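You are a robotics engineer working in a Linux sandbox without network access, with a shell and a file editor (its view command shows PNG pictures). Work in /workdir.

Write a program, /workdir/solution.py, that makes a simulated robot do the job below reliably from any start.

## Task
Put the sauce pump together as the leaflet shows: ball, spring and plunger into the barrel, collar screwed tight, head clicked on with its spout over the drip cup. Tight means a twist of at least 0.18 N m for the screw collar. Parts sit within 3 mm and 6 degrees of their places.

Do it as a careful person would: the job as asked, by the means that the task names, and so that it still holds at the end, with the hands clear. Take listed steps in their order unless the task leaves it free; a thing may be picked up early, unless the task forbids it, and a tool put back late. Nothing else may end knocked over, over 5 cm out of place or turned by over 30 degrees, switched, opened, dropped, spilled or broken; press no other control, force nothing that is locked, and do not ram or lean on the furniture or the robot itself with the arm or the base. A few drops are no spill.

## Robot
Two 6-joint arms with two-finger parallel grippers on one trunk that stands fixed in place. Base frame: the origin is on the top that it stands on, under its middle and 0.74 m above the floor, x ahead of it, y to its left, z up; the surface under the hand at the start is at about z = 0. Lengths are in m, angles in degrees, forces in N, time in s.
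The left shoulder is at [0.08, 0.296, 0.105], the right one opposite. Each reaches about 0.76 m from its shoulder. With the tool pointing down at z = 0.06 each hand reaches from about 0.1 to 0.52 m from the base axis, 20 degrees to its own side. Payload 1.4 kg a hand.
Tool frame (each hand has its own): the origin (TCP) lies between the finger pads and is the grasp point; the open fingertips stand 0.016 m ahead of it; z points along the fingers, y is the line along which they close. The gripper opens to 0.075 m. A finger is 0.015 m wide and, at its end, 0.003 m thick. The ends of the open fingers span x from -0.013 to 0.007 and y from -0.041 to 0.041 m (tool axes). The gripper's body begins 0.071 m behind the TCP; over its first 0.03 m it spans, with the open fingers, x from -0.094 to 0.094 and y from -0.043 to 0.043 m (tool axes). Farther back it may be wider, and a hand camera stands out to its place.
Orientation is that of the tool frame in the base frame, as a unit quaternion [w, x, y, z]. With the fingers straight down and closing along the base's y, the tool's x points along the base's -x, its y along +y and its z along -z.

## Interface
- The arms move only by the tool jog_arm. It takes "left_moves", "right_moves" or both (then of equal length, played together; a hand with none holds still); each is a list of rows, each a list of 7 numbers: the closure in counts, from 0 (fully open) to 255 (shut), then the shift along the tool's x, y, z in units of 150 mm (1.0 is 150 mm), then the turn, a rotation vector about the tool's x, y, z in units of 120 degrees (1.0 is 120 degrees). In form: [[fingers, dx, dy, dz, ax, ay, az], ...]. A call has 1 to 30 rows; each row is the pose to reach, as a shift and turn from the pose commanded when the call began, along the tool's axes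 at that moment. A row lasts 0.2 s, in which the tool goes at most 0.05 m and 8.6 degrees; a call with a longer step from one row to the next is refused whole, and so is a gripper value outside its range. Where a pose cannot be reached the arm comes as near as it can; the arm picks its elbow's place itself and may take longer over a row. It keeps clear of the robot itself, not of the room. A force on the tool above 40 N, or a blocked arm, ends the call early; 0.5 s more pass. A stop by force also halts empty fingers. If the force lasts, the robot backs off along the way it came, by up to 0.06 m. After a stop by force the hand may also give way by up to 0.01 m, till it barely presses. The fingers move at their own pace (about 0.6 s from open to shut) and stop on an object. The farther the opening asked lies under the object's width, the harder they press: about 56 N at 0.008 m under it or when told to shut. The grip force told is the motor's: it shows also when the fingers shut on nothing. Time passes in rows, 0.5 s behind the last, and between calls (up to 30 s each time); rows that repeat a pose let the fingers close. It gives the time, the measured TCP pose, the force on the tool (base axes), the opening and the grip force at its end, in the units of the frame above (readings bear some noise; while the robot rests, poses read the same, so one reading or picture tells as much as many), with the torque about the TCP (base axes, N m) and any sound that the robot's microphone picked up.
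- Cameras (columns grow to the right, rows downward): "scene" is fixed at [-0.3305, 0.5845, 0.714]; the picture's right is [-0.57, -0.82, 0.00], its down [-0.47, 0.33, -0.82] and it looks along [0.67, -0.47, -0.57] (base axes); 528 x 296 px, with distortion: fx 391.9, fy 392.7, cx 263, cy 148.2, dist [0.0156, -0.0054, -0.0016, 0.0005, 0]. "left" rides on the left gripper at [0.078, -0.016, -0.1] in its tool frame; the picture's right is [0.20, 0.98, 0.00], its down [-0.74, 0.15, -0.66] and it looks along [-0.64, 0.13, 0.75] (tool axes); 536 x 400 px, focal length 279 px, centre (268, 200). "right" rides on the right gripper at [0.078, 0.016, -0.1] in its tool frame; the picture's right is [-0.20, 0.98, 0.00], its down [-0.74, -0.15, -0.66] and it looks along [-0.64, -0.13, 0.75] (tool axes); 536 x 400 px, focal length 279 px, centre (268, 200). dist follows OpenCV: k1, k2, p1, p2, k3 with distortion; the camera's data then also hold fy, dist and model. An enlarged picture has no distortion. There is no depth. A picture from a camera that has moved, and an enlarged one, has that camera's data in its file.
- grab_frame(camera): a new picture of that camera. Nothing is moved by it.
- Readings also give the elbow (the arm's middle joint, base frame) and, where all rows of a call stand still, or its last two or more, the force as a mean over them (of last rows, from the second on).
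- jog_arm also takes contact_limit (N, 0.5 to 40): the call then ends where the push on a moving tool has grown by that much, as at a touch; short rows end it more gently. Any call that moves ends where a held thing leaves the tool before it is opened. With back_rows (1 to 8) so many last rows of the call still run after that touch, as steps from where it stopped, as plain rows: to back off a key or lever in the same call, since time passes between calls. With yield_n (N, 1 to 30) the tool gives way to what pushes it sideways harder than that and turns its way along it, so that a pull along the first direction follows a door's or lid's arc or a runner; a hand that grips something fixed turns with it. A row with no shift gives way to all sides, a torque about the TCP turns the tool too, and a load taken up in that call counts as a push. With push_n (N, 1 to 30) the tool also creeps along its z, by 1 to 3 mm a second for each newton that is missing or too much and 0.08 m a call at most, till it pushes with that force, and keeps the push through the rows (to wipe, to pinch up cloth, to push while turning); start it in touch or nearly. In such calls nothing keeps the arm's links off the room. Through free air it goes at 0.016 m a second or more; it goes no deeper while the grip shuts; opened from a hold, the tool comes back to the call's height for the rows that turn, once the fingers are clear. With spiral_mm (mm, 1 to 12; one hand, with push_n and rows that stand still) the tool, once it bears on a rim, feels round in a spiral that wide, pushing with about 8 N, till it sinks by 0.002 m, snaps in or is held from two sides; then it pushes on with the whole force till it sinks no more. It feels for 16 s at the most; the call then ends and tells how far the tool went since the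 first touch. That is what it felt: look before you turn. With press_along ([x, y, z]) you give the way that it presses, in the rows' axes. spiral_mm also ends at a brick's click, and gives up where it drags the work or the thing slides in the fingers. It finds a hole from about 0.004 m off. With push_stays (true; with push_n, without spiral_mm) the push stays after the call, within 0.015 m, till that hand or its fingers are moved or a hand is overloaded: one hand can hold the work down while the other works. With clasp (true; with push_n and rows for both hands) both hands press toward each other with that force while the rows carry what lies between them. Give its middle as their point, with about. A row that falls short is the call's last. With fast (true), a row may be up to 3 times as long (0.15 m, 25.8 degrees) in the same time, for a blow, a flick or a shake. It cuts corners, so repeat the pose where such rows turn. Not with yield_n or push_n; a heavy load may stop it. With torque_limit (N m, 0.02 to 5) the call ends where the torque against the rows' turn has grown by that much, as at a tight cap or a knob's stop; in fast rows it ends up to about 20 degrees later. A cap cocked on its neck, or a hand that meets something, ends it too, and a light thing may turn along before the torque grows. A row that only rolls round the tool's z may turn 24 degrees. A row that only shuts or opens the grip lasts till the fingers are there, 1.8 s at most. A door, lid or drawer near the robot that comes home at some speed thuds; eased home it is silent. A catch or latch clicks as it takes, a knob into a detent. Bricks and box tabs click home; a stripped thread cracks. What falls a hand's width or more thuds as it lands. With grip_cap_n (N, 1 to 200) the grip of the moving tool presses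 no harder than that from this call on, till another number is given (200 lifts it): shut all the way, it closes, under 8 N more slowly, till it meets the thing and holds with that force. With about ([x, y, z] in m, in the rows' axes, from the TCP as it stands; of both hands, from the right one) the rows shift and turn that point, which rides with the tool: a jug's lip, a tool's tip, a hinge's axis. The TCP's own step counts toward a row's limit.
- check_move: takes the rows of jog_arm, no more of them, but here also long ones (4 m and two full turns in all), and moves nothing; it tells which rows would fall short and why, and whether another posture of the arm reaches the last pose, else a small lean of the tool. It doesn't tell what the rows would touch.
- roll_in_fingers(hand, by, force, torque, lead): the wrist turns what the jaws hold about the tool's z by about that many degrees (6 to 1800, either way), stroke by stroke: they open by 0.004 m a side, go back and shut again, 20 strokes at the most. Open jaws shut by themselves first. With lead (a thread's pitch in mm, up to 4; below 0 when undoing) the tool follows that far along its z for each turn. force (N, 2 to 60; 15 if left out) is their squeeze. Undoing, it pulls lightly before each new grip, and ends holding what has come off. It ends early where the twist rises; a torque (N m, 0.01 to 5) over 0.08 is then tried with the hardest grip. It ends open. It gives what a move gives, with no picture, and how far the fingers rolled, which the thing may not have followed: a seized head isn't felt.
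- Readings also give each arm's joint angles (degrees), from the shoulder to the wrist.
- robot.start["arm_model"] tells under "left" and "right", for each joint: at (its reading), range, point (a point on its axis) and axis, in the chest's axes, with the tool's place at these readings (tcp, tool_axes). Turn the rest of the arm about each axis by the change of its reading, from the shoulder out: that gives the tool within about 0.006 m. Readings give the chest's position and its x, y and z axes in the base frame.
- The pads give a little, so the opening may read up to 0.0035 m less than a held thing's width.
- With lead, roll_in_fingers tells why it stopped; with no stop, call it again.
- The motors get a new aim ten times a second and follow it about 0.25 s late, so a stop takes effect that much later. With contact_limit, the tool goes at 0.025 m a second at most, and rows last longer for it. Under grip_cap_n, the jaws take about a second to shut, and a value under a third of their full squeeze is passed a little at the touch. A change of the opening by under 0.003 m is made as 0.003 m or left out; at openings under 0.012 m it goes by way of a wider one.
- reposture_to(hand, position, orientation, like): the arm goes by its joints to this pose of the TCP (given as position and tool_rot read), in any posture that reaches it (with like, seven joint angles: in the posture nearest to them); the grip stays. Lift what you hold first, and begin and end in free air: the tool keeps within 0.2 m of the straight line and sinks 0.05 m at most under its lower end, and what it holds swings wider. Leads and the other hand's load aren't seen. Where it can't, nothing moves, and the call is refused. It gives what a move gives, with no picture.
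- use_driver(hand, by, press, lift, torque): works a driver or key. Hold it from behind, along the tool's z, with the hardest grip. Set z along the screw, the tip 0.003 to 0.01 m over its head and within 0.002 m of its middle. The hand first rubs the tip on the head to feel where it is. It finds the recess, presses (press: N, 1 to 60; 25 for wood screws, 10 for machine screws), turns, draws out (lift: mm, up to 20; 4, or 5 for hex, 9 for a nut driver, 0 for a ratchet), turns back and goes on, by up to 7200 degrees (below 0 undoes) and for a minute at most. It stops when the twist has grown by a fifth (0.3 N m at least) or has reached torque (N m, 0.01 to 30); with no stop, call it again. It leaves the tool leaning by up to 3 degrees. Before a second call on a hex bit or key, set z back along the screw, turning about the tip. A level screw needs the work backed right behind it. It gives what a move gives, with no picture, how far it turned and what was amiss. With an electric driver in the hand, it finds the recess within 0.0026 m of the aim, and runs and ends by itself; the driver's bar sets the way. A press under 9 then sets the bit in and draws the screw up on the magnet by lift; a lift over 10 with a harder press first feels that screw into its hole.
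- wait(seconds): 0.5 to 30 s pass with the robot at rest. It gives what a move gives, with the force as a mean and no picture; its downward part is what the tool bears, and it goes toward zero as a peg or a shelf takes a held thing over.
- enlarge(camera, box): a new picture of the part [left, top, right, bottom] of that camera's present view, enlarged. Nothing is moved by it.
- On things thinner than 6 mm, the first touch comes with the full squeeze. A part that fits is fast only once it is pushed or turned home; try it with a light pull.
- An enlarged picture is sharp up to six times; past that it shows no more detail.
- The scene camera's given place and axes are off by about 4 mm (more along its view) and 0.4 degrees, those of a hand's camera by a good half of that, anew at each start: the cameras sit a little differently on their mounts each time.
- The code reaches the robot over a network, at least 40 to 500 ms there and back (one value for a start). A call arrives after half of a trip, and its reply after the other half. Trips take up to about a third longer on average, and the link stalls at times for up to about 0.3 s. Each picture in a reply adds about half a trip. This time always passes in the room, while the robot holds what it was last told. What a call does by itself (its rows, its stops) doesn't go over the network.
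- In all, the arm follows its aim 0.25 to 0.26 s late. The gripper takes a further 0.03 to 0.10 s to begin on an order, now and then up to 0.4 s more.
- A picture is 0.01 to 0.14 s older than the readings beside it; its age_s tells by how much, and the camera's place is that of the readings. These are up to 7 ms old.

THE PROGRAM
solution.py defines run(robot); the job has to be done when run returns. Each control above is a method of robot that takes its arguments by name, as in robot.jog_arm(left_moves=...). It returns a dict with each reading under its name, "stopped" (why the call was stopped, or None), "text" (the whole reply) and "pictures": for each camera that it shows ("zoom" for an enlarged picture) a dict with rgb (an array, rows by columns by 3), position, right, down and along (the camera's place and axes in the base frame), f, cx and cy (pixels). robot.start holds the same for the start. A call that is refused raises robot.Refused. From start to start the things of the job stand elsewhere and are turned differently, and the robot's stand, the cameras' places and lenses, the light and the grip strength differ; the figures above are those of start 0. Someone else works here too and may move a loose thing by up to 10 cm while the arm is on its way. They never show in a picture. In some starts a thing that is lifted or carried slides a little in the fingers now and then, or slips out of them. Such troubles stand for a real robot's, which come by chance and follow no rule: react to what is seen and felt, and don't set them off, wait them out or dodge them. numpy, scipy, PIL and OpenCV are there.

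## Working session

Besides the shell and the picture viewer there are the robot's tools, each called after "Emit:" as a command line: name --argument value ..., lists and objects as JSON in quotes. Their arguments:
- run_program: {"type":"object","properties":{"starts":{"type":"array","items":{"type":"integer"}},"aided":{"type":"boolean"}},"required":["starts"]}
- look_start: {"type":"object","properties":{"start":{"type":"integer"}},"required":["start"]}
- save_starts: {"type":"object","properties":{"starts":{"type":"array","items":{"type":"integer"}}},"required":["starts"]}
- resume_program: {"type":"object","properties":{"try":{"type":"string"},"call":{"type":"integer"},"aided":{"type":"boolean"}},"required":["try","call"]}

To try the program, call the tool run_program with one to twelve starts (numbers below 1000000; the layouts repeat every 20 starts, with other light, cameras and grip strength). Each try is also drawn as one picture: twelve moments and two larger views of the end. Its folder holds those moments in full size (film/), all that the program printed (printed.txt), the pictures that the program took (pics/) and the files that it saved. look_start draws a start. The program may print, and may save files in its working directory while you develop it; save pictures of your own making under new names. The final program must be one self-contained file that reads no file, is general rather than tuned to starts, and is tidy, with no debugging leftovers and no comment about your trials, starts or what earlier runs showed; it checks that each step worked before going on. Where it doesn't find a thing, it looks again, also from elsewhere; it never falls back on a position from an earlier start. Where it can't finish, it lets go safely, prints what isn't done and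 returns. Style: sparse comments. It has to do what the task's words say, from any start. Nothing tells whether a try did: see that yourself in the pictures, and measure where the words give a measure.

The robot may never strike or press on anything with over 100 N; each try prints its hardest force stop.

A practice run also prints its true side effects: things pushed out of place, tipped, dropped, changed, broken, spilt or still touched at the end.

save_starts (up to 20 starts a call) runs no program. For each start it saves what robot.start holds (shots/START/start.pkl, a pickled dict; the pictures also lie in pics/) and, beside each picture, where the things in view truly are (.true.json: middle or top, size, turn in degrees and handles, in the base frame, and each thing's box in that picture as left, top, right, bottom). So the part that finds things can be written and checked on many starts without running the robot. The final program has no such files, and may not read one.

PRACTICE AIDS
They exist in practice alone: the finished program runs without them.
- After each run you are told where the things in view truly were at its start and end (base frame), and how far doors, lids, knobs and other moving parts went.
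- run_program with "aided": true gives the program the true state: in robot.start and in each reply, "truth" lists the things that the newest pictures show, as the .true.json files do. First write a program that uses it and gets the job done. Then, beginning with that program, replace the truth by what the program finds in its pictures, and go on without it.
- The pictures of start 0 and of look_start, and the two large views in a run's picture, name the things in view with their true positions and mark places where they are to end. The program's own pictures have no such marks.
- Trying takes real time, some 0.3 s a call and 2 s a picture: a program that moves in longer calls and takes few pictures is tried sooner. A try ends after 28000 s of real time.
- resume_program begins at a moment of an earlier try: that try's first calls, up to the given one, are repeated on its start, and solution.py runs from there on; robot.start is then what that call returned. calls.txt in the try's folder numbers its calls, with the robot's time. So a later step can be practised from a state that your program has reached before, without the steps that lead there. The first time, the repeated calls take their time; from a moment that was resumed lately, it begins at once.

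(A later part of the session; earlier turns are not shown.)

```bash
cd /workdir; cat src/e_scene.py src/f_arm.py
```

```text
# ---------------------------------------------------------------- the things on the bench

BOARDS = ("left board", "right board")
PARTS = ("lid", "barrel", "ball", "spring", "plunger", "collar", "ring", "head", "cup")
LOOSE = Doubt(spread(3, 2.5, 5, 5))
FLAT = Doubt(spread(3, 0.1, 0.05, 3))
ADRIFT = Doubt(spread(8, 0.1, 0.05, 3))
LEVEL = np.eye(6)[[0, 1, 5]]


def turns(step, span=360):
    return [rz(a * DEG) for a in range(0, span, step)]


def leaning(tilt, step, span=360):
    return [R @ ry(tilt * DEG) for R in turns(step, span)]


ATTITUDES = {
    "left board": [rz(a * DEG) for a in range(-114, -60, 6)],
    "right board": [rz(a * DEG) for a in range(-114, -60, 6)],
    "leaflet": [rz(a * DEG) for a in range(-105, -74, 3)],
    "jar": turns(6),
    "lid": turns(10, 90),
    "barrel": [np.eye(3)] + leaning(21, 30) + leaning(88, 10),
    "ball": [np.eye(3)],
    "spring": [np.eye(3)] + leaning(90, 20, 180),
    "plunger": [np.eye(3)] + leaning(93, 10),
    "collar": [np.eye(3)] + leaning(17, 45),
    "ring": [np.eye(3)] + leaning(30, 45) + leaning(90, 45, 180),
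    "head": turns(10),
    "cup": [np.eye(3)] + leaning(22, 45),
}


class Scene:
    """The poses of the things, and the fitting that keeps them up to date."""

    def __init__(self):
        self.poses, self.support = {}, {}
        self.rng = np.random.default_rng(0)

    def bodies(self, *without):
        return [(shape_of(name), T) for name, T in self.poses.items() if name not in without]

    def floor(self, x, y):
        height = np.zeros(np.shape(x))
        for T in (self.poses[name] for name in BOARDS if name in self.poses):
            dx, dy = x - T[0, 3], y - T[1, 3]
            inside = (abs(dx * T[0, 0] + dy * T[1, 0]) < BOARD_HALF[0]) & (abs(dx * T[0, 1] + dy * T[1, 1]) < BOARD_HALF[1])
            height[inside] = BOARD_TOP
        return height

    def resting(self, name, R, places):
        """The poses in which the thing, turned by R, rests with its middle over the places."""
        shape = shape_of(name)
        points = shape.skin @ R.T
        points = points[points[:, 2] < points[:, 2].min() + BOARD_TOP]
        points = points[np.argsort(points[:, 2])][::1 + len(points) // 40]
        places = places - (R @ shape.middle)[:2]
        floor = self.floor(places[:, :1] + points[:, 0], places[:, 1:] + points[:, 1]) * (name in PARTS)
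        return pose(np.broadcast_to(R, (len(places), 3, 3)), np.c_[places, (floor - points[:, 2]).max(1)])

    def homes(self, name):
        """The rests that the boards have for the thing."""
        if name in RACK_HOLES:
            return [self.poses["left board"] @ pose(p=RACK_HOLES[name])]
        return [self.poses["right board"] @ pose(p=BALL_REST)] if name == "ball" else []

    def fits_in(self, name, T):
        shape = shape_of(name)
        others = self.bodies(name)
        return name not in PARTS or gap(apply(T, shape.skin), others, 0.005) > -4 * MM

    def polish(self, images, name, T, doubt, blurs, count=200):
        """The likeliest pose near T."""
        shape = shape_of(name)
        step = climb(lambda steps, blur: likeness(images, shape, doubt.moved(shape, T, steps), blur, 100),
                     doubt.deviation, np.array(blurs) * MM, self.rng, count)
        return doubt.moved(shape, T, step)

    def snap(self, images, name, T, doubt, reaches):
        """Fits one thing to the nearest edges; returns its pose and the share of its edges that are there."""
        shape, moved = shape_of(name), np.zeros(6)
        prior, bodies = doubt.knowledge(shape, T), self.bodies(name) + [(shape, T)]
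        samples = [(image, image.visible_edges(shape, T, bodies)) for image in images]
        for reach in reaches:
            matches = [Match(image, edges, T, reach * MM) for image, edges in samples if len(edges) > 3]
            step, _ = robust_step(prior, moved, [(np.arange(6), match.slopes(T[:3, 3]), match) for match in matches])
            T, moved = twisted(T, step), moved + step
        good, seen = sum((match.tally for match in matches), np.zeros(2))
        return T, good / (seen + 8)

    def refit(self, shots, name, doubt):
        """Fits a thing afresh from several starts round its believed pose; returns the share of its edges found."""
        images, T = [image for shot in shots for image in shot.images], self.poses[name]
        starts = [T, self.polish(images, name, T, doubt, (4, 3, 2, 1.5, 1, 1))]
        if name == "spring":
            starts += [self.polish(images, name, T @ pose(R), doubt, (2, 1.5, 1, 1, 0.7, 0.7, 0.5), 500) for R in turns(60)]
        found = [self.snap(images, name, start, doubt, (2, 1.5, 1, 0.7, 0.5)) for start in starts]
        self.poses[name], share = max(found, key=lambda item: item[1])
        return share

    def candidates(self, images, name, x_range, y_range, count):
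        """The likeliest resting poses within the area, well apart from each other."""
        shape = shape_of(name)
        step = np.clip(shape.radius / 7, 4 * MM, 12 * MM)
        places = np.stack(np.meshgrid(np.arange(*x_range, step), np.arange(*y_range, step)), -1).reshape(-1, 2)
        poses = np.vstack([self.resting(name, R, places) for R in ATTITUDES[name]])
        merit = np.concatenate([likeness(images, shape, part, 1.2 * step, 16)
                                for part in np.array_split(poses, 1 + len(poses) // 8000)])
        poses = poses[np.argsort(-merit)[:4000]]
        poses = poses[np.argsort(-likeness(images, shape, poses, step, 100))]
        found = []
        marks = poses[:, :3, :3] @ shape.corners[::5].T + poses[:, :3, 3:]
        marks = np.c_[marks.min(2), marks.max(2), poses[:, :3, 1 if name in ("jar", "head") else 2] * 0.02]
        while len(poses) and len(found) < count:
            if self.fits_in(name, poses[0]):
                found.append(poses[0])
            apart = abs(marks - marks[0]).max(1) > 2.2 * step
            poses, marks = poses[apart], marks[apart]
        return found

    def search(self, shots, name, x_range=(0.08, 0.52), y_range=(-0.5, 0.52)):
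        """Looks for the thing all over the area; returns the best pose and its merit."""
        images = [shot.images[0] for shot in shots]
        doubt = Doubt(spread(3, 2.5, 6, 5), 90 if name == "spring" else 0.01) if name in PARTS else ADRIFT
        found = self.homes(name) + self.candidates(images, name, x_range, y_range, 6)
        found = np.array([self.polish(images, name, T, doubt, (5, 4, 3, 2, 2, 1.5)) for T in found])
        merits = likeness(images, shape_of(name), found, 1.5 * MM, 400)
        return found[merits.argmax()], merits.max()

    def adjust(self, shots, free, reaches, fixed=(), learn=False):
        """Fits the free things (name: doubt), the shots and the arms' errors to the edges in the pictures."""
        arms = list({shot.arm.hand: shot.arm for shot in shots}.values())
        sizes = [len(arm.errors) for arm in arms] + [6] * (len(shots) + len(free))
        ends = np.cumsum(sizes)
        slot = {key: np.arange(end - size, end) for key, size, end in zip([*arms, *shots, *free], sizes, ends)}
        prior = np.zeros((ends[-1], ends[-1]))
        for key, at in slot.items():
            prior[np.ix_(at, at)] = (free[key].knowledge(shape_of(key), self.poses[key]) if key in free
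                                     else key.knowledge)
        moved = np.zeros(ends[-1])
        for shot in shots:
            moved[slot[shot]], moved[slot[shot.arm]] = shot.residue, shot.arm.errors - shot.arm.expected
        names, samples = [*free, *fixed], {}
        for round_, reach in enumerate(np.array(reaches) * MM):
            terms, tally = [], {name: np.zeros(2) for name in names}
            for shot in shots:
                chain = shot.arm.sensitivity(shot.reading, shot.q)
                for image, name in itertools.product(shot.images, names):
                    T = self.poses[name]
                    if round_ % 3 == 0:
                        samples[image, name] = image.visible_edges(shape_of(name), T, self.bodies())
                    if len(samples[image, name]) > 3:
                        match = Match(image, samples[image, name], T, reach)
                        J = -match.slopes(shot.camera[:3, 3])
                        J, at = np.c_[J @ chain, J], np.r_[slot[shot.arm], slot[shot]]
                        if name in free:
                            J, at = np.c_[J, match.slopes(T[:3, 3])], np.r_[at, slot[name]]
                        terms.append((at, J, match))
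                        tally[name] += match.tally
            step, H = robust_step(prior, moved, terms)
            moved += step
            for arm in arms:
                arm.errors = arm.errors + step[slot[arm]]
            for shot in shots:
                shot.residue = moved[slot[shot]]
                shot.place()
            for name in free:
                self.poses[name] = twisted(self.poses[name], step[slot[name]])
        self.support.update({name: (good / max(seen, 1), seen) for name, (good, seen) in tally.items()})
        for arm in arms:
            arm.refresh()
            if learn:
                arm.expected, arm.knowledge = arm.errors, inv(inv(H)[np.ix_(slot[arm], slot[arm])])

    def find_board(self, shots, name):
        """Finds a board together with the gross errors of the wrist that looks at it."""
        arm, images, shape = shots[0].arm, [shot.images[0] for shot in shots], shape_of(name)
        gross = [9, 10, 11, 18]
        effects = {shot: arm.sensitivity(shot.reading, shot.q)[:, gross].T for shot in shots}
        y_range = (0.08, 0.42) if name == "left board" else (-0.36, 0.03)
        found = []
        for T in self.candidates(images, name, (0.2, 0.4), y_range, 3):
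            def merit(steps, blur):
                def seen_from(image):
                    camera = image.shot.camera
                    return camera @ inv(twisted(camera, steps[:, 3:] @ effects[image.shot])) @ boards

                boards = twisted(T, steps[:, :3] @ LEVEL)
                return likeness(images, shape, seen_from, blur, 120)

            deviation = np.r_[0.015, 0.015, 4 * DEG, arm.DOUBT[gross] * 1.2]
            step = climb(merit, deviation, np.array([20, 16, 14, 12, 10, 8, 7, 6, 5, 4, 4]) * MM, self.rng, 600)
            found.append((merit(step[None], 4 * MM)[0], twisted(T, step[:3] @ LEVEL), step[3:]))
        _, self.poses[name], arm.errors[gross] = max(found, key=lambda item: item[0])
        for shot in shots:
            shot.place()
        self.adjust(shots, {name: ADRIFT}, (6, 4, 3, 2, 1.5))

    def join(self, left, right):
        """Brings what the right arm sees into line with what the left arm sees."""
        pivot = pose(p=right[0].arm.first_place)

        def merit(steps, blur):
            moves = twisted(pivot, steps @ LEVEL) @ inv(pivot)
            views = [(right, "jar", inv(moves)), (right, "left board", inv(moves)), (left, "right board", moves)]
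            return sum(likeness([shot.images[0] for shot in shots], shape_of(name), move @ self.poses[name], blur, 150)
                       for shots, name, move in views)

        step = climb(merit, np.array([0.008, 0.008, 1.2 * DEG]), np.array([8, 7, 6, 5, 4, 3, 3]) * MM, self.rng) @ LEVEL
        right[0].arm.errors[16:] += step
        self.poses["right board"] = twisted(pivot, step) @ inv(pivot) @ self.poses["right board"]
        for shot in right:
            shot.place()

    def calibrate(self, shots):
        """Finds the boards, the jar and the leaflet, and the errors of both arms."""
        left, right = ([shot for shot in shots if shot.arm.hand == hand] for hand in SIDE)
        for own in (left, right):
            own[0].arm.fit_mount(own)
            for shot in own:
                shot.place()
            own[0].arm.fit_grey(own)
            self.find_board(own, own[0].arm.hand + " board")
        self.poses["jar"] = self.search(left, "jar", (0.17, 0.38), (-0.12, 0.2))[0]
        self.adjust(left, {"left board": FLAT, "jar": FLAT}, (4, 3, 2, 1.5))
        self.join(left, right)
        self.adjust(shots, dict.fromkeys(self.poses, FLAT), (4, 3, 2, 1.5, 1, 1))
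        self.poses["leaflet"] = self.search(left, "leaflet", (0.46, 0.65), (0.12, 0.5))[0]


# ---------------------------------------------------------------- moving an arm

WIDEST = 0.075
STEERING = np.array([0.7, 0.7, 0.6, 0.35, 0.35, 0.35])


class Arm(ArmModel):
    """Moves one soft arm by joint steps, making up for the friction in its joints."""
    PLAY = np.array([0.2, 0.55, 0.55, 0.5, 0.2, 0.25]) * DEG
    STIFFNESS = np.array([80, 80, 80, 40, 10, 10.0])

    def __init__(self, robot, hand):
        super().__init__(hand, robot.start)
        self.robot, self.opening = robot, WIDEST
        self.aim, self.trim = self.q.copy(), np.zeros(6)
        self.held, self.grip = None, None

    def send(self, aims, **options):
        """Plays the commanded joint angles as rows."""
        closure = float(np.clip(255 * (1 - self.opening / WIDEST), 0, 255))
        poses, last = [], forward(self.hand, self.aim)
        for q in aims:
            poses += line(poses[-1] if poses else last, forward(self.hand, q), 0.045, 8 * DEG)
        for first in range(0, len(poses), 30):
            steps = [between(np.eye(4), inv(last) @ T) for T in poses[first:first + 30]]
            rows = [[closure, *(step / np.repeat([0.15, 120 * DEG], 3)).tolist()] for step in steps]
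            self.reply = self.robot.jog_arm(**{self.hand + "_moves": rows}, **options)
            self.read(self.reply)
            last = poses[first + len(rows) - 1]
            if self.reply["stopped"]:
                self.aim, self.trim = self.q.copy(), np.zeros(6)
                raise Setback(f"the {self.hand} arm was stopped: {self.reply['stopped']}")
        self.aim = aims[-1]

    def follow(self, path):
        """Goes through the joint angles in free air, leading each joint by its play."""
        aims, previous = [], self.q
        for q in path:
            self.trim = np.clip(self.trim + 3 * (q - previous), -self.PLAY, self.PLAY)
            aims.append(q + self.trim)
            previous = q
        self.send(aims)
        self.trim = np.clip(self.aim - self.q, -self.PLAY, self.PLAY)
        self.aim = self.q + self.trim

    def path_to(self, T, length=0.008):
        """Joint angles along the straight line to the true pose T."""
        self.refresh()
        path = [self.joints(P) for P in line(self.tool(), T, length, 4 * DEG)]
        if min(joint_room(q) for q in path) < 0:
            raise Setback(f"the {self.hand} arm cannot reach")
        return path

    def slide(self, T, length=0.008):
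        self.follow(self.path_to(T, length))

    def step(self, T, point=(0, 0, 0), gains=STEERING):
        """One short step of a steady motion. Returns what the point misses by, which also trims the next step."""
        self.send([self.path_to(T)[-1] + self.trim])
        tool = self.tool()
        miss = np.r_[apply(T, point) - apply(tool, point), between(tool, T)[3:]]
        self.trim += np.linalg.solve(jacobian(self.frames(self.q), apply(tool, point)), gains * miss)
        return miss[:3]

    def lead_for(self, force, q, point=(0, 0, 0)):
        """How far the command has to lead the joints for the hand to push with this force."""
        links = self.frames(q)
        return jacobian(links, apply(links[-1], point))[:3].T @ force / self.STIFFNESS

    def relax(self):
        self.trim = np.zeros(6)
        self.send([self.q.copy()] * 2)

    def fingers(self, opening, force=None):
        self.opening = min(opening, WIDEST)
        self.send([self.aim] * 2, **({"grip_cap_n": force} if force else {}))
```

```bash
cd /workdir; cat src/g_plan.py src/h_bench.py src/i_job.py
```

```text
# ---------------------------------------------------------------- planning

class Room:
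    """How much room an arm has among the things."""

    def __init__(self, arm, loose, close=(), other_arm=()):
        """The fingers are meant to come near the close bodies and the table."""
        self.arm, self.loose, self.close, self.other_arm = arm, list(loose), list(close), list(other_arm)
        self.loose += [(link_shape(0), pose(p=SHOULDER[hand])) for hand in SIDE] + [(link_shape("mast"), np.eye(4))]

    def clearance(self, q, width, load=None):
        links = self.arm.frames(q)
        hand = hand_bodies(self.arm.hand, links[-1], width)
        fingers = skin_of(hand[:2])
        tips = (fingers - links[-1][:3, 3]) @ links[-1][:3, 2] > -0.02
        bulk = np.vstack([fingers[~tips], skin_of(hand[2:] + link_bodies(links)[2:])])
        fingers = fingers[tips]
        if load:
            fingers = np.vstack([fingers, apply(links[-1] @ load[1], load[0].skin)])
        near = min(gap(fingers, self.close), fingers[:, 2].min()) + 6 * MM * bool(self.close)
        apart = gap(np.vstack([fingers, bulk]), self.other_arm, 0.045) - 0.015
        return min(near, apart, gap(fingers, self.loose), gap(bulk, self.loose + self.close), bulk[:, 2].min())


def route(room, start, goal, width, load, rng):
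    """Corners of a clear path in joint space."""
    arm = room.arm
    ends = [(arm.frames(q)[-1][:3, 3], room.clearance(q, width, load) - 1 * MM) for q in (start, goal)]
    weights = np.array([0.4, 0.4, 0.35, 0.25, 0.2, 0.12])

    def spare(q):
        place = arm.frames(q)[-1][:3, 3]
        need = min(0.016, *(least + 0.15 * norm(place - end) for end, least in ends))
        return room.clearance(q, width, load) - need

    def clear(a, b):
        length, gone = abs(b - a) @ weights + 1e-9, 0
        while gone < length:
            left = spare(b + (a - b) * gone / length)
            if left < 0:
                return False
            gone += left + 0.008
        return True

    def sample():
        q = start + (goal - start) * rng.uniform(-0.1, 1.1) + rng.normal(size=6) * np.array([15, 20, 20, 25, 12, 20]) * DEG
        return np.clip(q, LOWEST + 5 * DEG, HIGHEST - 5 * DEG)

    trees = [[[start]], [[goal]]]
    for attempt in range(400):
        own, other = trees[attempt % 2], trees[1 - attempt % 2]
        target = sample() if attempt else start
        branch = min(own, key=lambda b: abs(b[-1] - target) @ weights)
        target = branch[-1] + (target - branch[-1]) * min(1, 0.12 / (abs(target - branch[-1]) @ weights + 1e-9))
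        if not clear(branch[-1], target):
            continue
        own.append(branch + [target])
        meeting = min(other, key=lambda b: abs(b[-1] - target) @ weights)
        if clear(target, meeting[-1]):
            path = (own[-1] + meeting[::-1])[::-1 if attempt % 2 else 1]
            corners = [path.pop(0)]
            while path:
                far = next(i for i in reversed(range(len(path))) if i == 0 or clear(corners[-1], path[i]))
                corners.append(path[far])
                del path[:far + 1]
            return corners
    raise Setback(f"no clear way for the {arm.hand} arm")


class Handling:
    """How a part is held: its width, the heights on its axis that may lie at the pad's point, and the squeeze."""

    def __init__(self, width, heights, squeeze, pad=(-2, 0, 8), copies=24, length=None, spare=(22, 12)):
        self.width, self.heights, self.pad, self.spare = (np.array(v) * MM for v in (width, heights, pad, spare))
        self.squeeze, self.copies, self.period = squeeze, copies, 2 * np.pi / copies * (copies < 24)
        self.flips = [np.eye(4)] + ([pose(rx(np.pi), (0, 0, length * MM))] if length else [])

    def grasp(self, azimuth, tilt, height):
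        return pose(pointing(azimuth, tilt), (0, 0, height)) @ pose(p=-self.pad)


HANDLING = {
    "lid": Handling(41, [26], 40, copies=4),
    "barrel": Handling(39, [115], 30),
    "ball": Handling(14, [7], 15, pad=(2.5, 0, 12.3), spare=(7,)),
    "spring": Handling(22, [48, 40], 12, length=60),
    "plunger": Handling(12, [70, 85], 25),
    "collar": Handling(52, [26, 30], 40),
    "ring": Handling(26, [10], 15, pad=(0, 0, 10), length=12),
    "head": Handling(38, [21], 50, copies=1),
    "cup": Handling(52, [21], 12),
}
TILTS = np.array([5, 12, 20, 26, 32, 38, 45, 52, 60, 70, 80, 90, 98]) * DEG
STANDOFF = 0.035


def rate(room, stops):
    """The cost of going through the stops (tool pose, opening, load), or None if it cannot be done."""
    path = [room.arm.joints(T) for T, _, _ in stops]
    spare = min(joint_room(q) for q in path)
    if spare < 2.5 * DEG:
        return None
    clearance = 0.014
    for q, (_, width, load) in zip(path, stops):
        clearance = min(clearance, room.clearance(q, width, load))
        if clearance < 3.5 * MM:
            return None
    return 3 * DEG / min(spare, 15 * DEG) + 5 * MM / clearance + 0.3 * abs(path[0][4]) + 0.15 * abs(path[0][5])


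class Move:
    """A way to take a part from where it is to a goal."""

    def __init__(self, cost, arm, start, take, goal, put, opening):
        self.cost, self.arm, self.opening = cost, arm, opening
        self.start, self.take, self.goal, self.put = start, take, goal, put


def ways_to_take(arm, name, start, tilt, height, room, lift):
    """Maps the step of the azimuth to the cost and the opening."""
    handling, found = HANDLING[name], {}
    for k in range(24):
        tool = start @ handling.grasp(k * 15 * DEG, tilt, height)
        for extra in handling.spare:
            opening = min(handling.width + extra, WIDEST)
            stops = [(raised(tool, h), width, None) for h in (0, STANDOFF / 2) for width in (opening, handling.width)]
            cost = rate(room, stops + [(raised(tool, lift), opening, None)])
            if cost is not None:
                found[k] = cost + 8 * MM / extra, opening
                break
    return found


def ways_to_put(arm, name, goal, tilt, height, room, travel, steps):
    handling, found = HANDLING[name], {}
    for k in steps:
        tool = goal @ handling.grasp(k * 15 * DEG, tilt, height)
        stops = [(tool, handling.width + 0.01, None)] + [(raised(tool, h * travel), handling.width, None) for h in (0.5, 1)]
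        cost = rate(room, stops)
        if cost is not None:
            found[k] = cost
    return found


def plan_move(arm, name, start, goal, taking, putting, lift, travel):
    """The cheapest grasp that serves at both ends, or None."""
    handling, best = HANDLING[name], None
    stride = 24 // handling.copies
    for tilt, height, flip in itertools.product(TILTS, handling.heights, handling.flips):
        toll = 0.8 * tilt + 0.2 * (height != handling.heights[0])
        if best and toll + 1.4 > best.cost:
            break
        takes = ways_to_take(arm, name, start @ flip, tilt, height, taking, lift)
        steps = {(k + turn) % 24 for k in takes for turn in range(0, 24, stride)}
        puts = ways_to_put(arm, name, goal, tilt, height, putting, travel, steps)
        for (k, (cost, opening)), (j, more) in itertools.product(takes.items(), puts.items()):
            if (j - k) % stride == 0 and (not best or cost + more + toll < best.cost):
                grasps = [handling.grasp(i * 15 * DEG, tilt, height) for i in (k, j)]
                best = Move(cost + more + toll, arm, start @ flip, grasps[0], goal, grasps[1], opening)
    return best


# ---------------------------------------------------------------- looking and getting about

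# Bearing toward the middle, reach, height, twist and tilt of a hand.
PARKED = (-8, 0.19, 0.2, 0, 20)
SURVEY = [(-10, 0.25, 0.19, -40, 10), (10, 0.17, 0.18, -40, 10), (32, 0.17, 0.17, 0, 3), (60, 0.17, 0.18, -40, 10),
          (68, 0.17, 0.17, 0, 3), (55, 0.25, 0.23, -35, 32), (50, 0.31, 0.19, 15, 10), (25, 0.3, 0.19, 0, 10),
          (20, 0.24, 0.23, 40, 32)]


def station(hand, bearing, reach, height, twist, tilt):
    bearing, twist = -SIDE[hand] * bearing * DEG, -SIDE[hand] * twist * DEG
    place = SHOULDER[hand] * [1, 1, 0] + rz(bearing) @ (reach, 0, height)
    return joints_for(hand, pose(pointing(bearing + twist, tilt * DEG), place))


def joint_steps(corners, step=4 * DEG):
    return [q for a, b in zip(corners, corners[1:]) for q in np.linspace(a, b, int(abs(b - a).max() / step) + 2)[1:]]


class Bench:
    """Both arms among the things."""

    def __init__(self, robot):
        self.robot, self.scene = robot, Scene()
        self.arms = [Arm(robot, hand) for hand in SIDE]

    def other(self, arm):
        return self.arms[1 - self.arms.index(arm)]

    def points(self, name, low=-1, high=1):
        """Points on a thing, between two heights of its own."""
        skin = shape_of(name).skin
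        return apply(self.scene.poses[name], skin[(skin[:, 2] >= low) & (skin[:, 2] <= high)])

    def shoot(self, arm, *regions):
        """Takes a picture, and an enlargement of each set of points."""
        shot = Shot(arm, self.other(arm), self.robot.grab_frame(camera=arm.hand)["pictures"][arm.hand])
        wide = shot.images[0]
        for points in regions:
            pixels = wide.project(points[wide.contains(points)])
            if len(pixels):
                size = wide.size * np.clip(((np.ptp(pixels, axis=0) + 24) / wide.size).max(), 1 / 6, 1)
                corner = np.clip((pixels.min(0) + pixels.max(0) - size) / 2, 0, wide.size - size)
                if size[0] < 0.7 * wide.size[0]:
                    reply = self.robot.enlarge(camera=arm.hand, box=[int(v) for v in (*corner, *(corner + size))])
                    shot.images.append(Image(shot, reply["pictures"]["zoom"]))
        return shot

    def room(self, arm, close=(), without=(), alone=False):
        without = (*without, arm.held)
        near = [(shape_of(name), T) for name, T in self.scene.poses.items() if name in close and name not in without]
        return Room(arm, self.scene.bodies(*close, *without), near, [] if alone else self.other(arm).bodies())

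    def travel(self, arm, q, close=()):
        arm.refresh()
        load = arm.held and (shape_of(arm.held), arm.grip)
        if abs(q - arm.q).max() > 1.5 * DEG:
            corners = route(self.room(arm, close), arm.q, q, arm.width, load, self.scene.rng)
            arm.follow(joint_steps(corners, 3 * DEG if load else 4.5 * DEG))

    def park(self, arm):
        self.travel(arm, station(arm.hand, *PARKED))

    def survey(self):
        """Pictures of the whole bench, from high above the things."""
        shots = []
        for arm in self.arms:
            arm.follow(joint_steps([arm.q, joints_for(arm.hand, pose(pointing(0, 13 * DEG), (*arm.reading[:2, 3], 0.19)))]))
        for arm in self.arms:
            for place in SURVEY:
                arm.follow(joint_steps([arm.q, station(arm.hand, *place)]))
                shots.append(self.shoot(arm))
            arm.follow(joint_steps([arm.q, station(arm.hand, *PARKED)]))
        return shots

    def viewpoint(self, arm, points, subjects, dip, unlike=()):
        """Joint angles from which the camera sees the points well, and not along the given directions."""
        middle = (points.min(0) + points.max(0)) / 2
        bearing, options = heading(middle - SHOULDER[arm.hand]), []
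        points = points[::1 + len(points) // 60]
        screens = self.scene.bodies(*subjects) + self.other(arm).bodies()
        for turn, down, distance, aside in itertools.product(np.arange(-45, 46, 15) * DEG, np.arange(10, 80, 13) * DEG,
                                                             (0.17, 0.2, 0.24, 0.28, 0.32), (5 * DEG, 20 * DEG)):
            view = rz(bearing + turn) @ ry(down)[:, 0]
            R = pointing(bearing + turn - SIDE[arm.hand] * 8 * DEG, 49 * DEG - down - aside)
            tool = pose(R, middle - distance * view - R @ arm.mount[:3, 3])
            q = arm.joints(tool)
            if joint_room(q) > 4 * DEG:
                camera = tool @ arm.mount
                local = apply(inv(camera), points)
                unseen = (abs(local[:, :2]) > local[:, 2:] * (0.9, 0.66)).any(1)
                unseen |= hidden(camera[:3, 3], points, screens + hand_bodies(arm.hand, tool, arm.width), 3 * MM)
                alike = max(((view @ direction) ** 2 for direction in unlike), default=0)
                options.append((distance / 0.1 + abs(down - dip) + 0.3 * abs(turn) + 3 * unseen.mean() + 1.5 * alike, q))
        room = self.room(arm)
        for _, q in sorted(options, key=lambda option: option[0]):
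            if room.clearance(q, arm.width) > 0.018:
                return q
        raise Setback(f"the {arm.hand} camera finds no place to look from")


# ---------------------------------------------------------------- the job

class Place:
    """Where a part goes: its host, its place on it, and how far above that it enters and is let go."""

    def __init__(self, host, offset, entry, drop=0, play=0.6, hole=None):
        self.host, self.offset, self.hole = host, pose(p=np.array(offset) * MM), hole and hole * MM
        self.entry, self.drop, self.play = entry * MM, drop * MM, play * MM


PLACES = {
    "lid": Place("jar", (0, 0, 100), 8),
    "barrel": Place("lid", (0, 0, -71), 105, play=1),
    "ball": Place("barrel", (0, 0, 6), 113, drop=110, play=1),
    "spring": Place("barrel", (0, 0, 12), 107, drop=74, play=1),
    "plunger": Place("barrel", (0, 0, 72), 47, play=1),
    "collar": Place("barrel", (0, 0, 88), 97, hole=33),
    "ring": Place("collar", (0, 0, 36), 61, hole=3),
    "head": Place("plunger", (0, 0, 99), 14, hole=3),
    "cup": Place("jar", (0, -101, 8), 4),
}
RUN_UP = 0.022
SETTLED = Doubt(spread(0.8, 0.3, 0.15, 0.5))
HOMES = {"lid": (0, 0.52), "barrel": (0, 0.52), "plunger": (0, 0.52)}


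class Job(Bench):
    def __init__(self, robot):
        super().__init__(robot)
        self.built = ["jar"]

    def find_everything(self):
        scene, shots = self.scene, self.survey()
        scene.calibrate(shots)
        for name in ("lid", "plunger", "collar", "head", "ring", "ball", "barrel", "cup", "spring"):
            if name in ("plunger", "ball"):
                images = [shot.images[0] for shot in shots]
                scene.poses[name] = scene.polish(images, name, scene.homes(name)[0], Doubt(spread(2, 1, 2, 2)), (3, 2, 1.5))
            else:
                scene.poses[name] = scene.search(shots, name, y_range=HOMES.get(name, (-0.5, 0.15)))[0]
        scene.adjust(shots, {name: LOOSE if name in PARTS else FLAT for name in scene.poses if name != "leaflet"},
                     (2, 1.5, 1, 1), learn=True)
        scene.adjust(shots, {"leaflet": FLAT}, (4, 3, 2))

    def seat(self, name):
        """The pose in which the part belongs."""
        place = PLACES[name]
        T = self.scene.poses[place.host] @ place.offset
        return pose(rz(heading(self.scene.poses["jar"][:3, 0])), T[:3, 3])

    def plan(self, name):
        place, moves = PLACES[name], []
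        for arm in self.arms:
            arm.refresh()
            taking = self.room(arm, (name, *BOARDS), alone=True)
            putting = self.room(arm, self.built, (name,), alone=True)
            moves.append(plan_move(arm, name, self.scene.poses[name], raised(self.seat(name), place.drop),
                                   taking, putting, 0.045, place.entry + RUN_UP - place.drop))
        if not any(moves):
            raise Setback(f"no grasp serves for the {name}")
        return min(filter(None, moves), key=lambda move: move.cost)

    def take(self, name, move):
        arm, scene, handling = move.arm, self.scene, HANDLING[name]
        scene.poses[name] = move.start
        self.park(self.other(arm))
        arm.fingers(move.opening)
        self.travel(arm, arm.joints(raised(move.start @ move.take, STANDOFF)), (name, *BOARDS))
        shot = self.shoot(arm, self.points(name))
        scene.adjust([shot], {}, (4, 3, 2, 1.5, 1), fixed=(*BOARDS, "jar"))
        doubt = Doubt(spread(2.5, 0.7, 2, 3), 30 if name == "spring" else 0.01)
        scene.refit([shot], name, doubt)
        scene.adjust([shot], {name: doubt}, (1, 0.7, 0.5), fixed=(*BOARDS, "jar"))
        grasp = turned_like(scene.poses[name], move.start, handling.period) @ move.take
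        arm.slide(raised(grasp, STANDOFF - 5 * MM))
        arm.slide(raised(grasp, 18 * MM))
        for height in np.array([12, 7, 3, 0]) * MM:
            arm.step(raised(grasp, height), handling.pad)
        arm.fingers(0, handling.squeeze)
        if abs(arm.width - handling.width) > 5 * MM:
            raise Setback(f"the fingers missed the {name}")
        arm.held, arm.grip = name, inv(arm.tool()) @ scene.poses[name]
        arm.slide(raised(arm.tool(), 0.045), 0.004)

    def sight(self, arm, name, slip):
        """Measures the held part against the pump with both cameras; slip is how far it may have slid."""
        scene, tool = self.scene, arm.tool()
        scene.poses[name] = tool @ arm.grip
        regions = [self.joint_region(name)]
        upper = [self.points(name, low=0.06)] if name in ("barrel", "plunger") else []
        shots = [self.shoot(arm, *regions, *upper), self.shoot(self.other(arm), *regions)]
        pump = {part: FLAT if part == "jar" else SETTLED for part in self.built if part not in ("ball", "spring")}
        if "plunger" in pump:
            pump["plunger"] = Doubt(spread(0.5, 1, 2, 0.1), pivot=(0, 0, 0.015))
        scene.adjust(shots, pump, (3, 2, 1.5, 1), fixed=BOARDS)
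        scene.poses[name] = arm.tool() @ arm.grip
        doubt = Doubt(np.r_[np.array([slip, 0.3 + slip / 5, slip]) * MM, np.array([0.4, 1, 0.4]) * slip * DEG],
                      15 * slip if name == "spring" else 0.01, tool[:3, :3], apply(inv(arm.grip), HANDLING[name].pad))
        scene.refit(shots, name, doubt)
        scene.adjust(shots, {name: doubt, **pump}, (1, 0.7, 0.5), fixed=BOARDS)
        arm.grip = inv(arm.tool()) @ scene.poses[name]

    def joint_region(self, name):
        """Points round the part's lower end and what lies beneath it."""
        low = self.points(name, high=0.03)
        return np.vstack([low, low - 0.025 * UP])

    def bring(self, name, move):
        """Carries the part over its place and has the other hand's camera watch."""
        arm, watcher = move.arm, self.other(move.arm)
        move.attitude = self.upright(name, move)
        self.travel(arm, arm.joints(self.tool_at(name, move, PLACES[name].entry + RUN_UP)), self.built)
        self.scene.poses[name] = arm.tool() @ arm.grip
        own_view = unit(self.scene.poses[name][:3, 3] - (arm.tool() @ arm.mount)[:3, 3])
        self.travel(watcher, self.viewpoint(watcher, self.joint_region(name), (name, *self.built), 22 * DEG, [own_view]))
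        self.sight(arm, name, 2.5)

    def upright(self, name, move):
        """The tool's orientation in which the part stands as it should."""
        grip = move.arm.grip
        return (turned_like(self.seat(name), move.goal @ move.put @ grip, HANDLING[name].period) @ inv(grip))[:3, :3]

    def lead(self, name, move, height):
        """The point of the held part that has to keep to the way in, and where it belongs at that height."""
        place, seat = PLACES[name], self.seat(name)[:3, 3]
        along = place.hole or max(0, place.entry - height)
        if place.hole:
            stem = self.scene.poses["plunger"]
            top = apply(stem, (0, 0, 0.105))
            share = np.clip((seat[2] + height + along - top[2] + 0.045) / 0.03, 0, 1) if name == "collar" else 1
            level = min(seat[2] + height + along, top[2])
            seat[:2] += share * (top + stem[:3, 2] * (level - top[2]) - seat)[:2]
        return apply(move.arm.grip, (0, 0, along)), seat + (height + along) * UP

    def tool_at(self, name, move, height):
        point, goal = self.lead(name, move, height)
        return pose(move.attitude, goal - move.attitude @ point)

    def step(self, name, move, height, gains=STEERING):
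        return move.arm.step(self.tool_at(name, move, height), self.lead(name, move, height)[0], gains)

    def line_up(self, name, move):
        """Brings the part just above its entry. The joints only steer finely while they keep moving one way."""
        arm, place = move.arm, PLACES[name]
        for _ in range(3):
            move.attitude = self.upright(name, move)
            for height in (RUN_UP, 15 * MM):
                arm.slide(self.tool_at(name, move, place.entry + height))
            for height in np.array([12, 9.5, 7]) * MM:
                self.step(name, move, place.entry + height)
            self.sight(arm, name, 1)
            if norm(between(pose(move.attitude), pose(self.upright(name, move)))) < 1.5 * DEG:
                for height in np.array([5, 3, 1.5, 0.5]) * MM:
                    if norm(self.step(name, move, place.entry + height)[:2]) < place.play and height < 4 * MM:
                        return

    def lower(self, name, move, end):
        """Goes straight down until something is in the way; returns the height reached."""
        arm, entry = move.arm, PLACES[name].entry
        height = entry + 1 * MM
        while height > end:
            height = max(end, height - (2.5 * MM if height > entry - 8 * MM else 5 * MM))
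            miss = self.step(name, move, height, np.array([0.3, 0.3, 0, 0.1, 0.1, 0.1]))
            if miss[2] < -8 * MM:
                break
        self.scene.poses[name] = arm.tool() @ arm.grip
        return height - miss[2]

    def put(self, name, move):
        arm, place = move.arm, PLACES[name]
        self.bring(name, move)
        self.line_up(name, move)
        reached = self.lower(name, move, place.drop or -7 * MM)
        say('reached', name, reached * 1000, LOG.truth.get(name))
        if name == 'collar': checkpoint(self, 'collar_on')
        self.let_go(arm, max(place.entry + 8 * MM - reached, 0.02))
        self.scene.poses[name] = turned_like(self.seat(name), self.scene.poses[name]) if name != 'collar' else self.scene.poses[name]
        self.built.append(name)

    def let_go(self, arm, rise):
        arm.relax()
        arm.fingers(arm.width + (0.006 if arm.held == "ball" else 0.011))
        arm.held = None
        arm.slide(raised(arm.tool(), rise))
```

Emit:
run_program --starts '[11,12,9]' --aided true

```text
start 11: the program ran to its end; ended at 259 s after 191 calls; force stops 0; side effects: pump spring is still touched; picture: runs/013_start11/film.png
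truly, at the start (base frame, m): sauce pump jar middle [0.317, 0.022, 0.054], turned -92.0 degrees; square pump lid middle [0.229, 0.184, 0.026], turned -84.0 degrees; pump barrel middle [0.417, 0.162, 0.069], turned -108.0 degrees; valve ball middle [0.408, -0.203, 0.027], turned -92.0 degrees; pump spring middle [0.37, -0.161, 0.039], turned 164.0 degrees; pump plunger middle [0.375, 0.232, 0.078], turned -90.0 degrees; portion ring middle [0.43, -0.273, 0.015], turned 14.0 degrees; screw collar middle [0.342, -0.283, 0.027], turned 46.0 degrees; spout head middle [0.228, -0.263, 0.013], turned 50.0 degrees; left pump board middle [0.315, 0.19, 0.02], turned -90.0 degrees; right pump board middle [0.328, -0.199, 0.016], turned -92.0 degrees; sauce pump leaflet middle [0.579, 0.254, 0.133], turned -85.0 degrees; napkin middle [0.399, -0.579, 0.021], its own corners [[0.52, -0.565, 0.001], [0.462, -0.646, 0.001], [0.266, -0.597, 0.001], [0.421, -0.485, 0.015]], 26% lying open
truly, at the end (base frame, m): sauce pump jar middle [0.317, 0.022, 0.054], turned -92.0 degrees; square pump lid middle [0.355, 0.02, 0.117], turned -93.0 degrees; pump barrel middle [0.354, 0.021, 0.089], turned -127.0 degrees; pump spring middle [0.37, -0.161, 0.039], turned 164.0 degrees; portion ring middle [0.43, -0.273, 0.015], turned 14.0 degrees; drip cup middle [0.236, -0.153, 0.024], turned -4.0 degrees; screw collar middle [0.342, -0.283, 0.027], turned 46.0 degrees; spout head middle [0.228, -0.263, 0.013], turned 50.0 degrees; right pump board middle [0.328, -0.199, 0.016], turned -92.0 degrees; napkin middle [0.399, -0.579, 0.021], its own corners [[0.52, -0.565, 0.001], [0.462, -0.646, 0.001], [0.266, -0.597, 0.001], [0.421, -0.485, 0.015]], 26% lying open; left pump board middle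 [0.315, 0.19, 0.02], turned -90.0 degrees
to(T, length))
                ~~~~~~~~~~~~^^^^^^^^^^^
  File "solution.py", line 1088, in path_to
    raise Setback(f"the {self.hand} arm cannot reach")
<run_path>.Setback: the left arm cannot reach

start 12: the program ran to its end; ended at 504 s after 305 calls; force stops 0; side effects: none; picture: runs/013_start12/film.png
truly, at the start (base frame, m): sauce pump jar middle [0.255, 0.0, 0.054], turned -90.0 degrees; square pump lid middle [0.191, 0.157, 0.026], turned 150.0 degrees; pump barrel middle [0.325, 0.148, 0.071], turned -90.0 degrees; valve ball middle [0.345, -0.19, 0.027], turned -90.0 degrees; pump spring middle [0.393, -0.101, 0.03], turned -52.0 degrees; pump plunger middle [0.325, 0.232, 0.078], turned -90.0 degrees; portion ring middle [0.376, -0.267, 0.015], turned 65.0 degrees; drip cup middle [0.156, -0.129, 0.024], turned -155.0 degrees; screw collar middle [0.312, -0.132, 0.027], turned 30.0 degrees; spout head middle [0.226, -0.26, 0.016], turned -155.0 degrees; sauce pump leaflet middle [0.533, 0.299, 0.133], turned -92.0 degrees; left pump board middle [0.265, 0.19, 0.02], turned -90.0 degrees; right pump board middle [0.265, -0.19, 0.016], turned -90.0 degrees; napkin middle [0.349, -0.579, 0.021], its own corners [[0.47, -0.565, 0.001], [0.412, -0.646, 0.001], [0.216, -0.597, 0.001], [0.371, -0.485, 0.015]], 26% lying open
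truly, at the end (base frame, m): sauce pump jar middle [0.255, 0.0, 0.054], turned -90.0 degrees; square pump lid middle [0.318, -0.011, 0.125], turned -135.0 degrees; pump barrel middle [0.318, -0.011, 0.097], turned -43.0 degrees; valve ball middle [0.318, -0.011, 0.05], turned -148.0 degrees; pump spring middle [0.124, 0.134, 0.011], turned -144.0 degrees; pump plunger middle [0.131, 0.005, 0.009], turned 120.0 degrees; portion ring middle [0.376, -0.267, 0.015], turned 65.0 degrees; drip cup middle [0.156, -0.129, 0.024], turned -155.0 degrees; screw collar middle [0.29, 0.015, 0.145], turned 49.0 degrees; spout head middle [0.226, -0.26, 0.016], turned -156.0 degrees; left pump board middle [0.265, 0.19, 0.02], turned -90.0 degrees; right pump board middle [0.265, -0.19, 0.016], turned -90.0 degrees; sauce pump leaflet middle [0.533, 0.299, 0.133], turned -92.0 degrees

start 9: the program ran to its end; ended at 508 s after 330 calls; force stops 0; side effects: none; picture: runs/013_start9/film.png
truly, at the start (base frame, m): sauce pump jar middle [0.269, 0.049, 0.054], turned -91.0 degrees; square pump lid middle [0.189, 0.212, 0.026], turned -162.0 degrees; pump barrel middle [0.365, 0.21, 0.069], turned -161.0 degrees; pump spring middle [0.346, -0.189, 0.039], turned -13.0 degrees; pump plunger middle [0.324, 0.273, 0.078], turned -92.0 degrees; portion ring middle [0.386, -0.126, 0.012], turned 159.0 degrees; drip cup middle [0.175, -0.09, 0.024], turned 76.0 degrees; screw collar middle [0.27, -0.098, 0.027], turned -90.0 degrees; spout head middle [0.266, -0.21, 0.016], turned 148.0 degrees; sauce pump leaflet middle [0.545, 0.353, 0.133], turned -90.0 degrees; left pump board middle [0.263, 0.233, 0.02], turned -92.0 degrees; right pump board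 middle [0.265, -0.14, 0.016], turned -90.0 degrees; napkin middle [0.349, -0.529, 0.021], its own corners [[0.47, -0.515, 0.001], [0.412, -0.596, 0.001], [0.216, -0.547, 0.001], [0.371, -0.435, 0.015]], 26% lying open
truly, at the end (base frame, m): sauce pump jar middle [0.269, 0.049, 0.054], turned -91.0 degrees; square pump lid middle [0.308, 0.049, 0.117], turned 179.0 degrees; pump barrel middle [0.308, 0.05, 0.089], turned 178.0 degrees; pump plunger middle [0.308, 0.05, 0.157], turned -138.0 degrees; portion ring middle [0.386, -0.126, 0.012], turned 159.0 degrees; drip cup middle [0.175, -0.09, 0.024], turned 76.0 degrees; screw collar middle [0.308, 0.049, 0.147], turned -76.0 degrees; spout head middle [0.266, -0.21, 0.016], turned 148.0 degrees; left pump board middle [0.263, 0.233, 0.02], turned -92.0 degrees; right pump board middle [0.265, -0.14, 0.016], turned -90.0 degrees; sauce pump leaflet middle [0.545, 0.353, 0.133], turned -90.0 degrees
```

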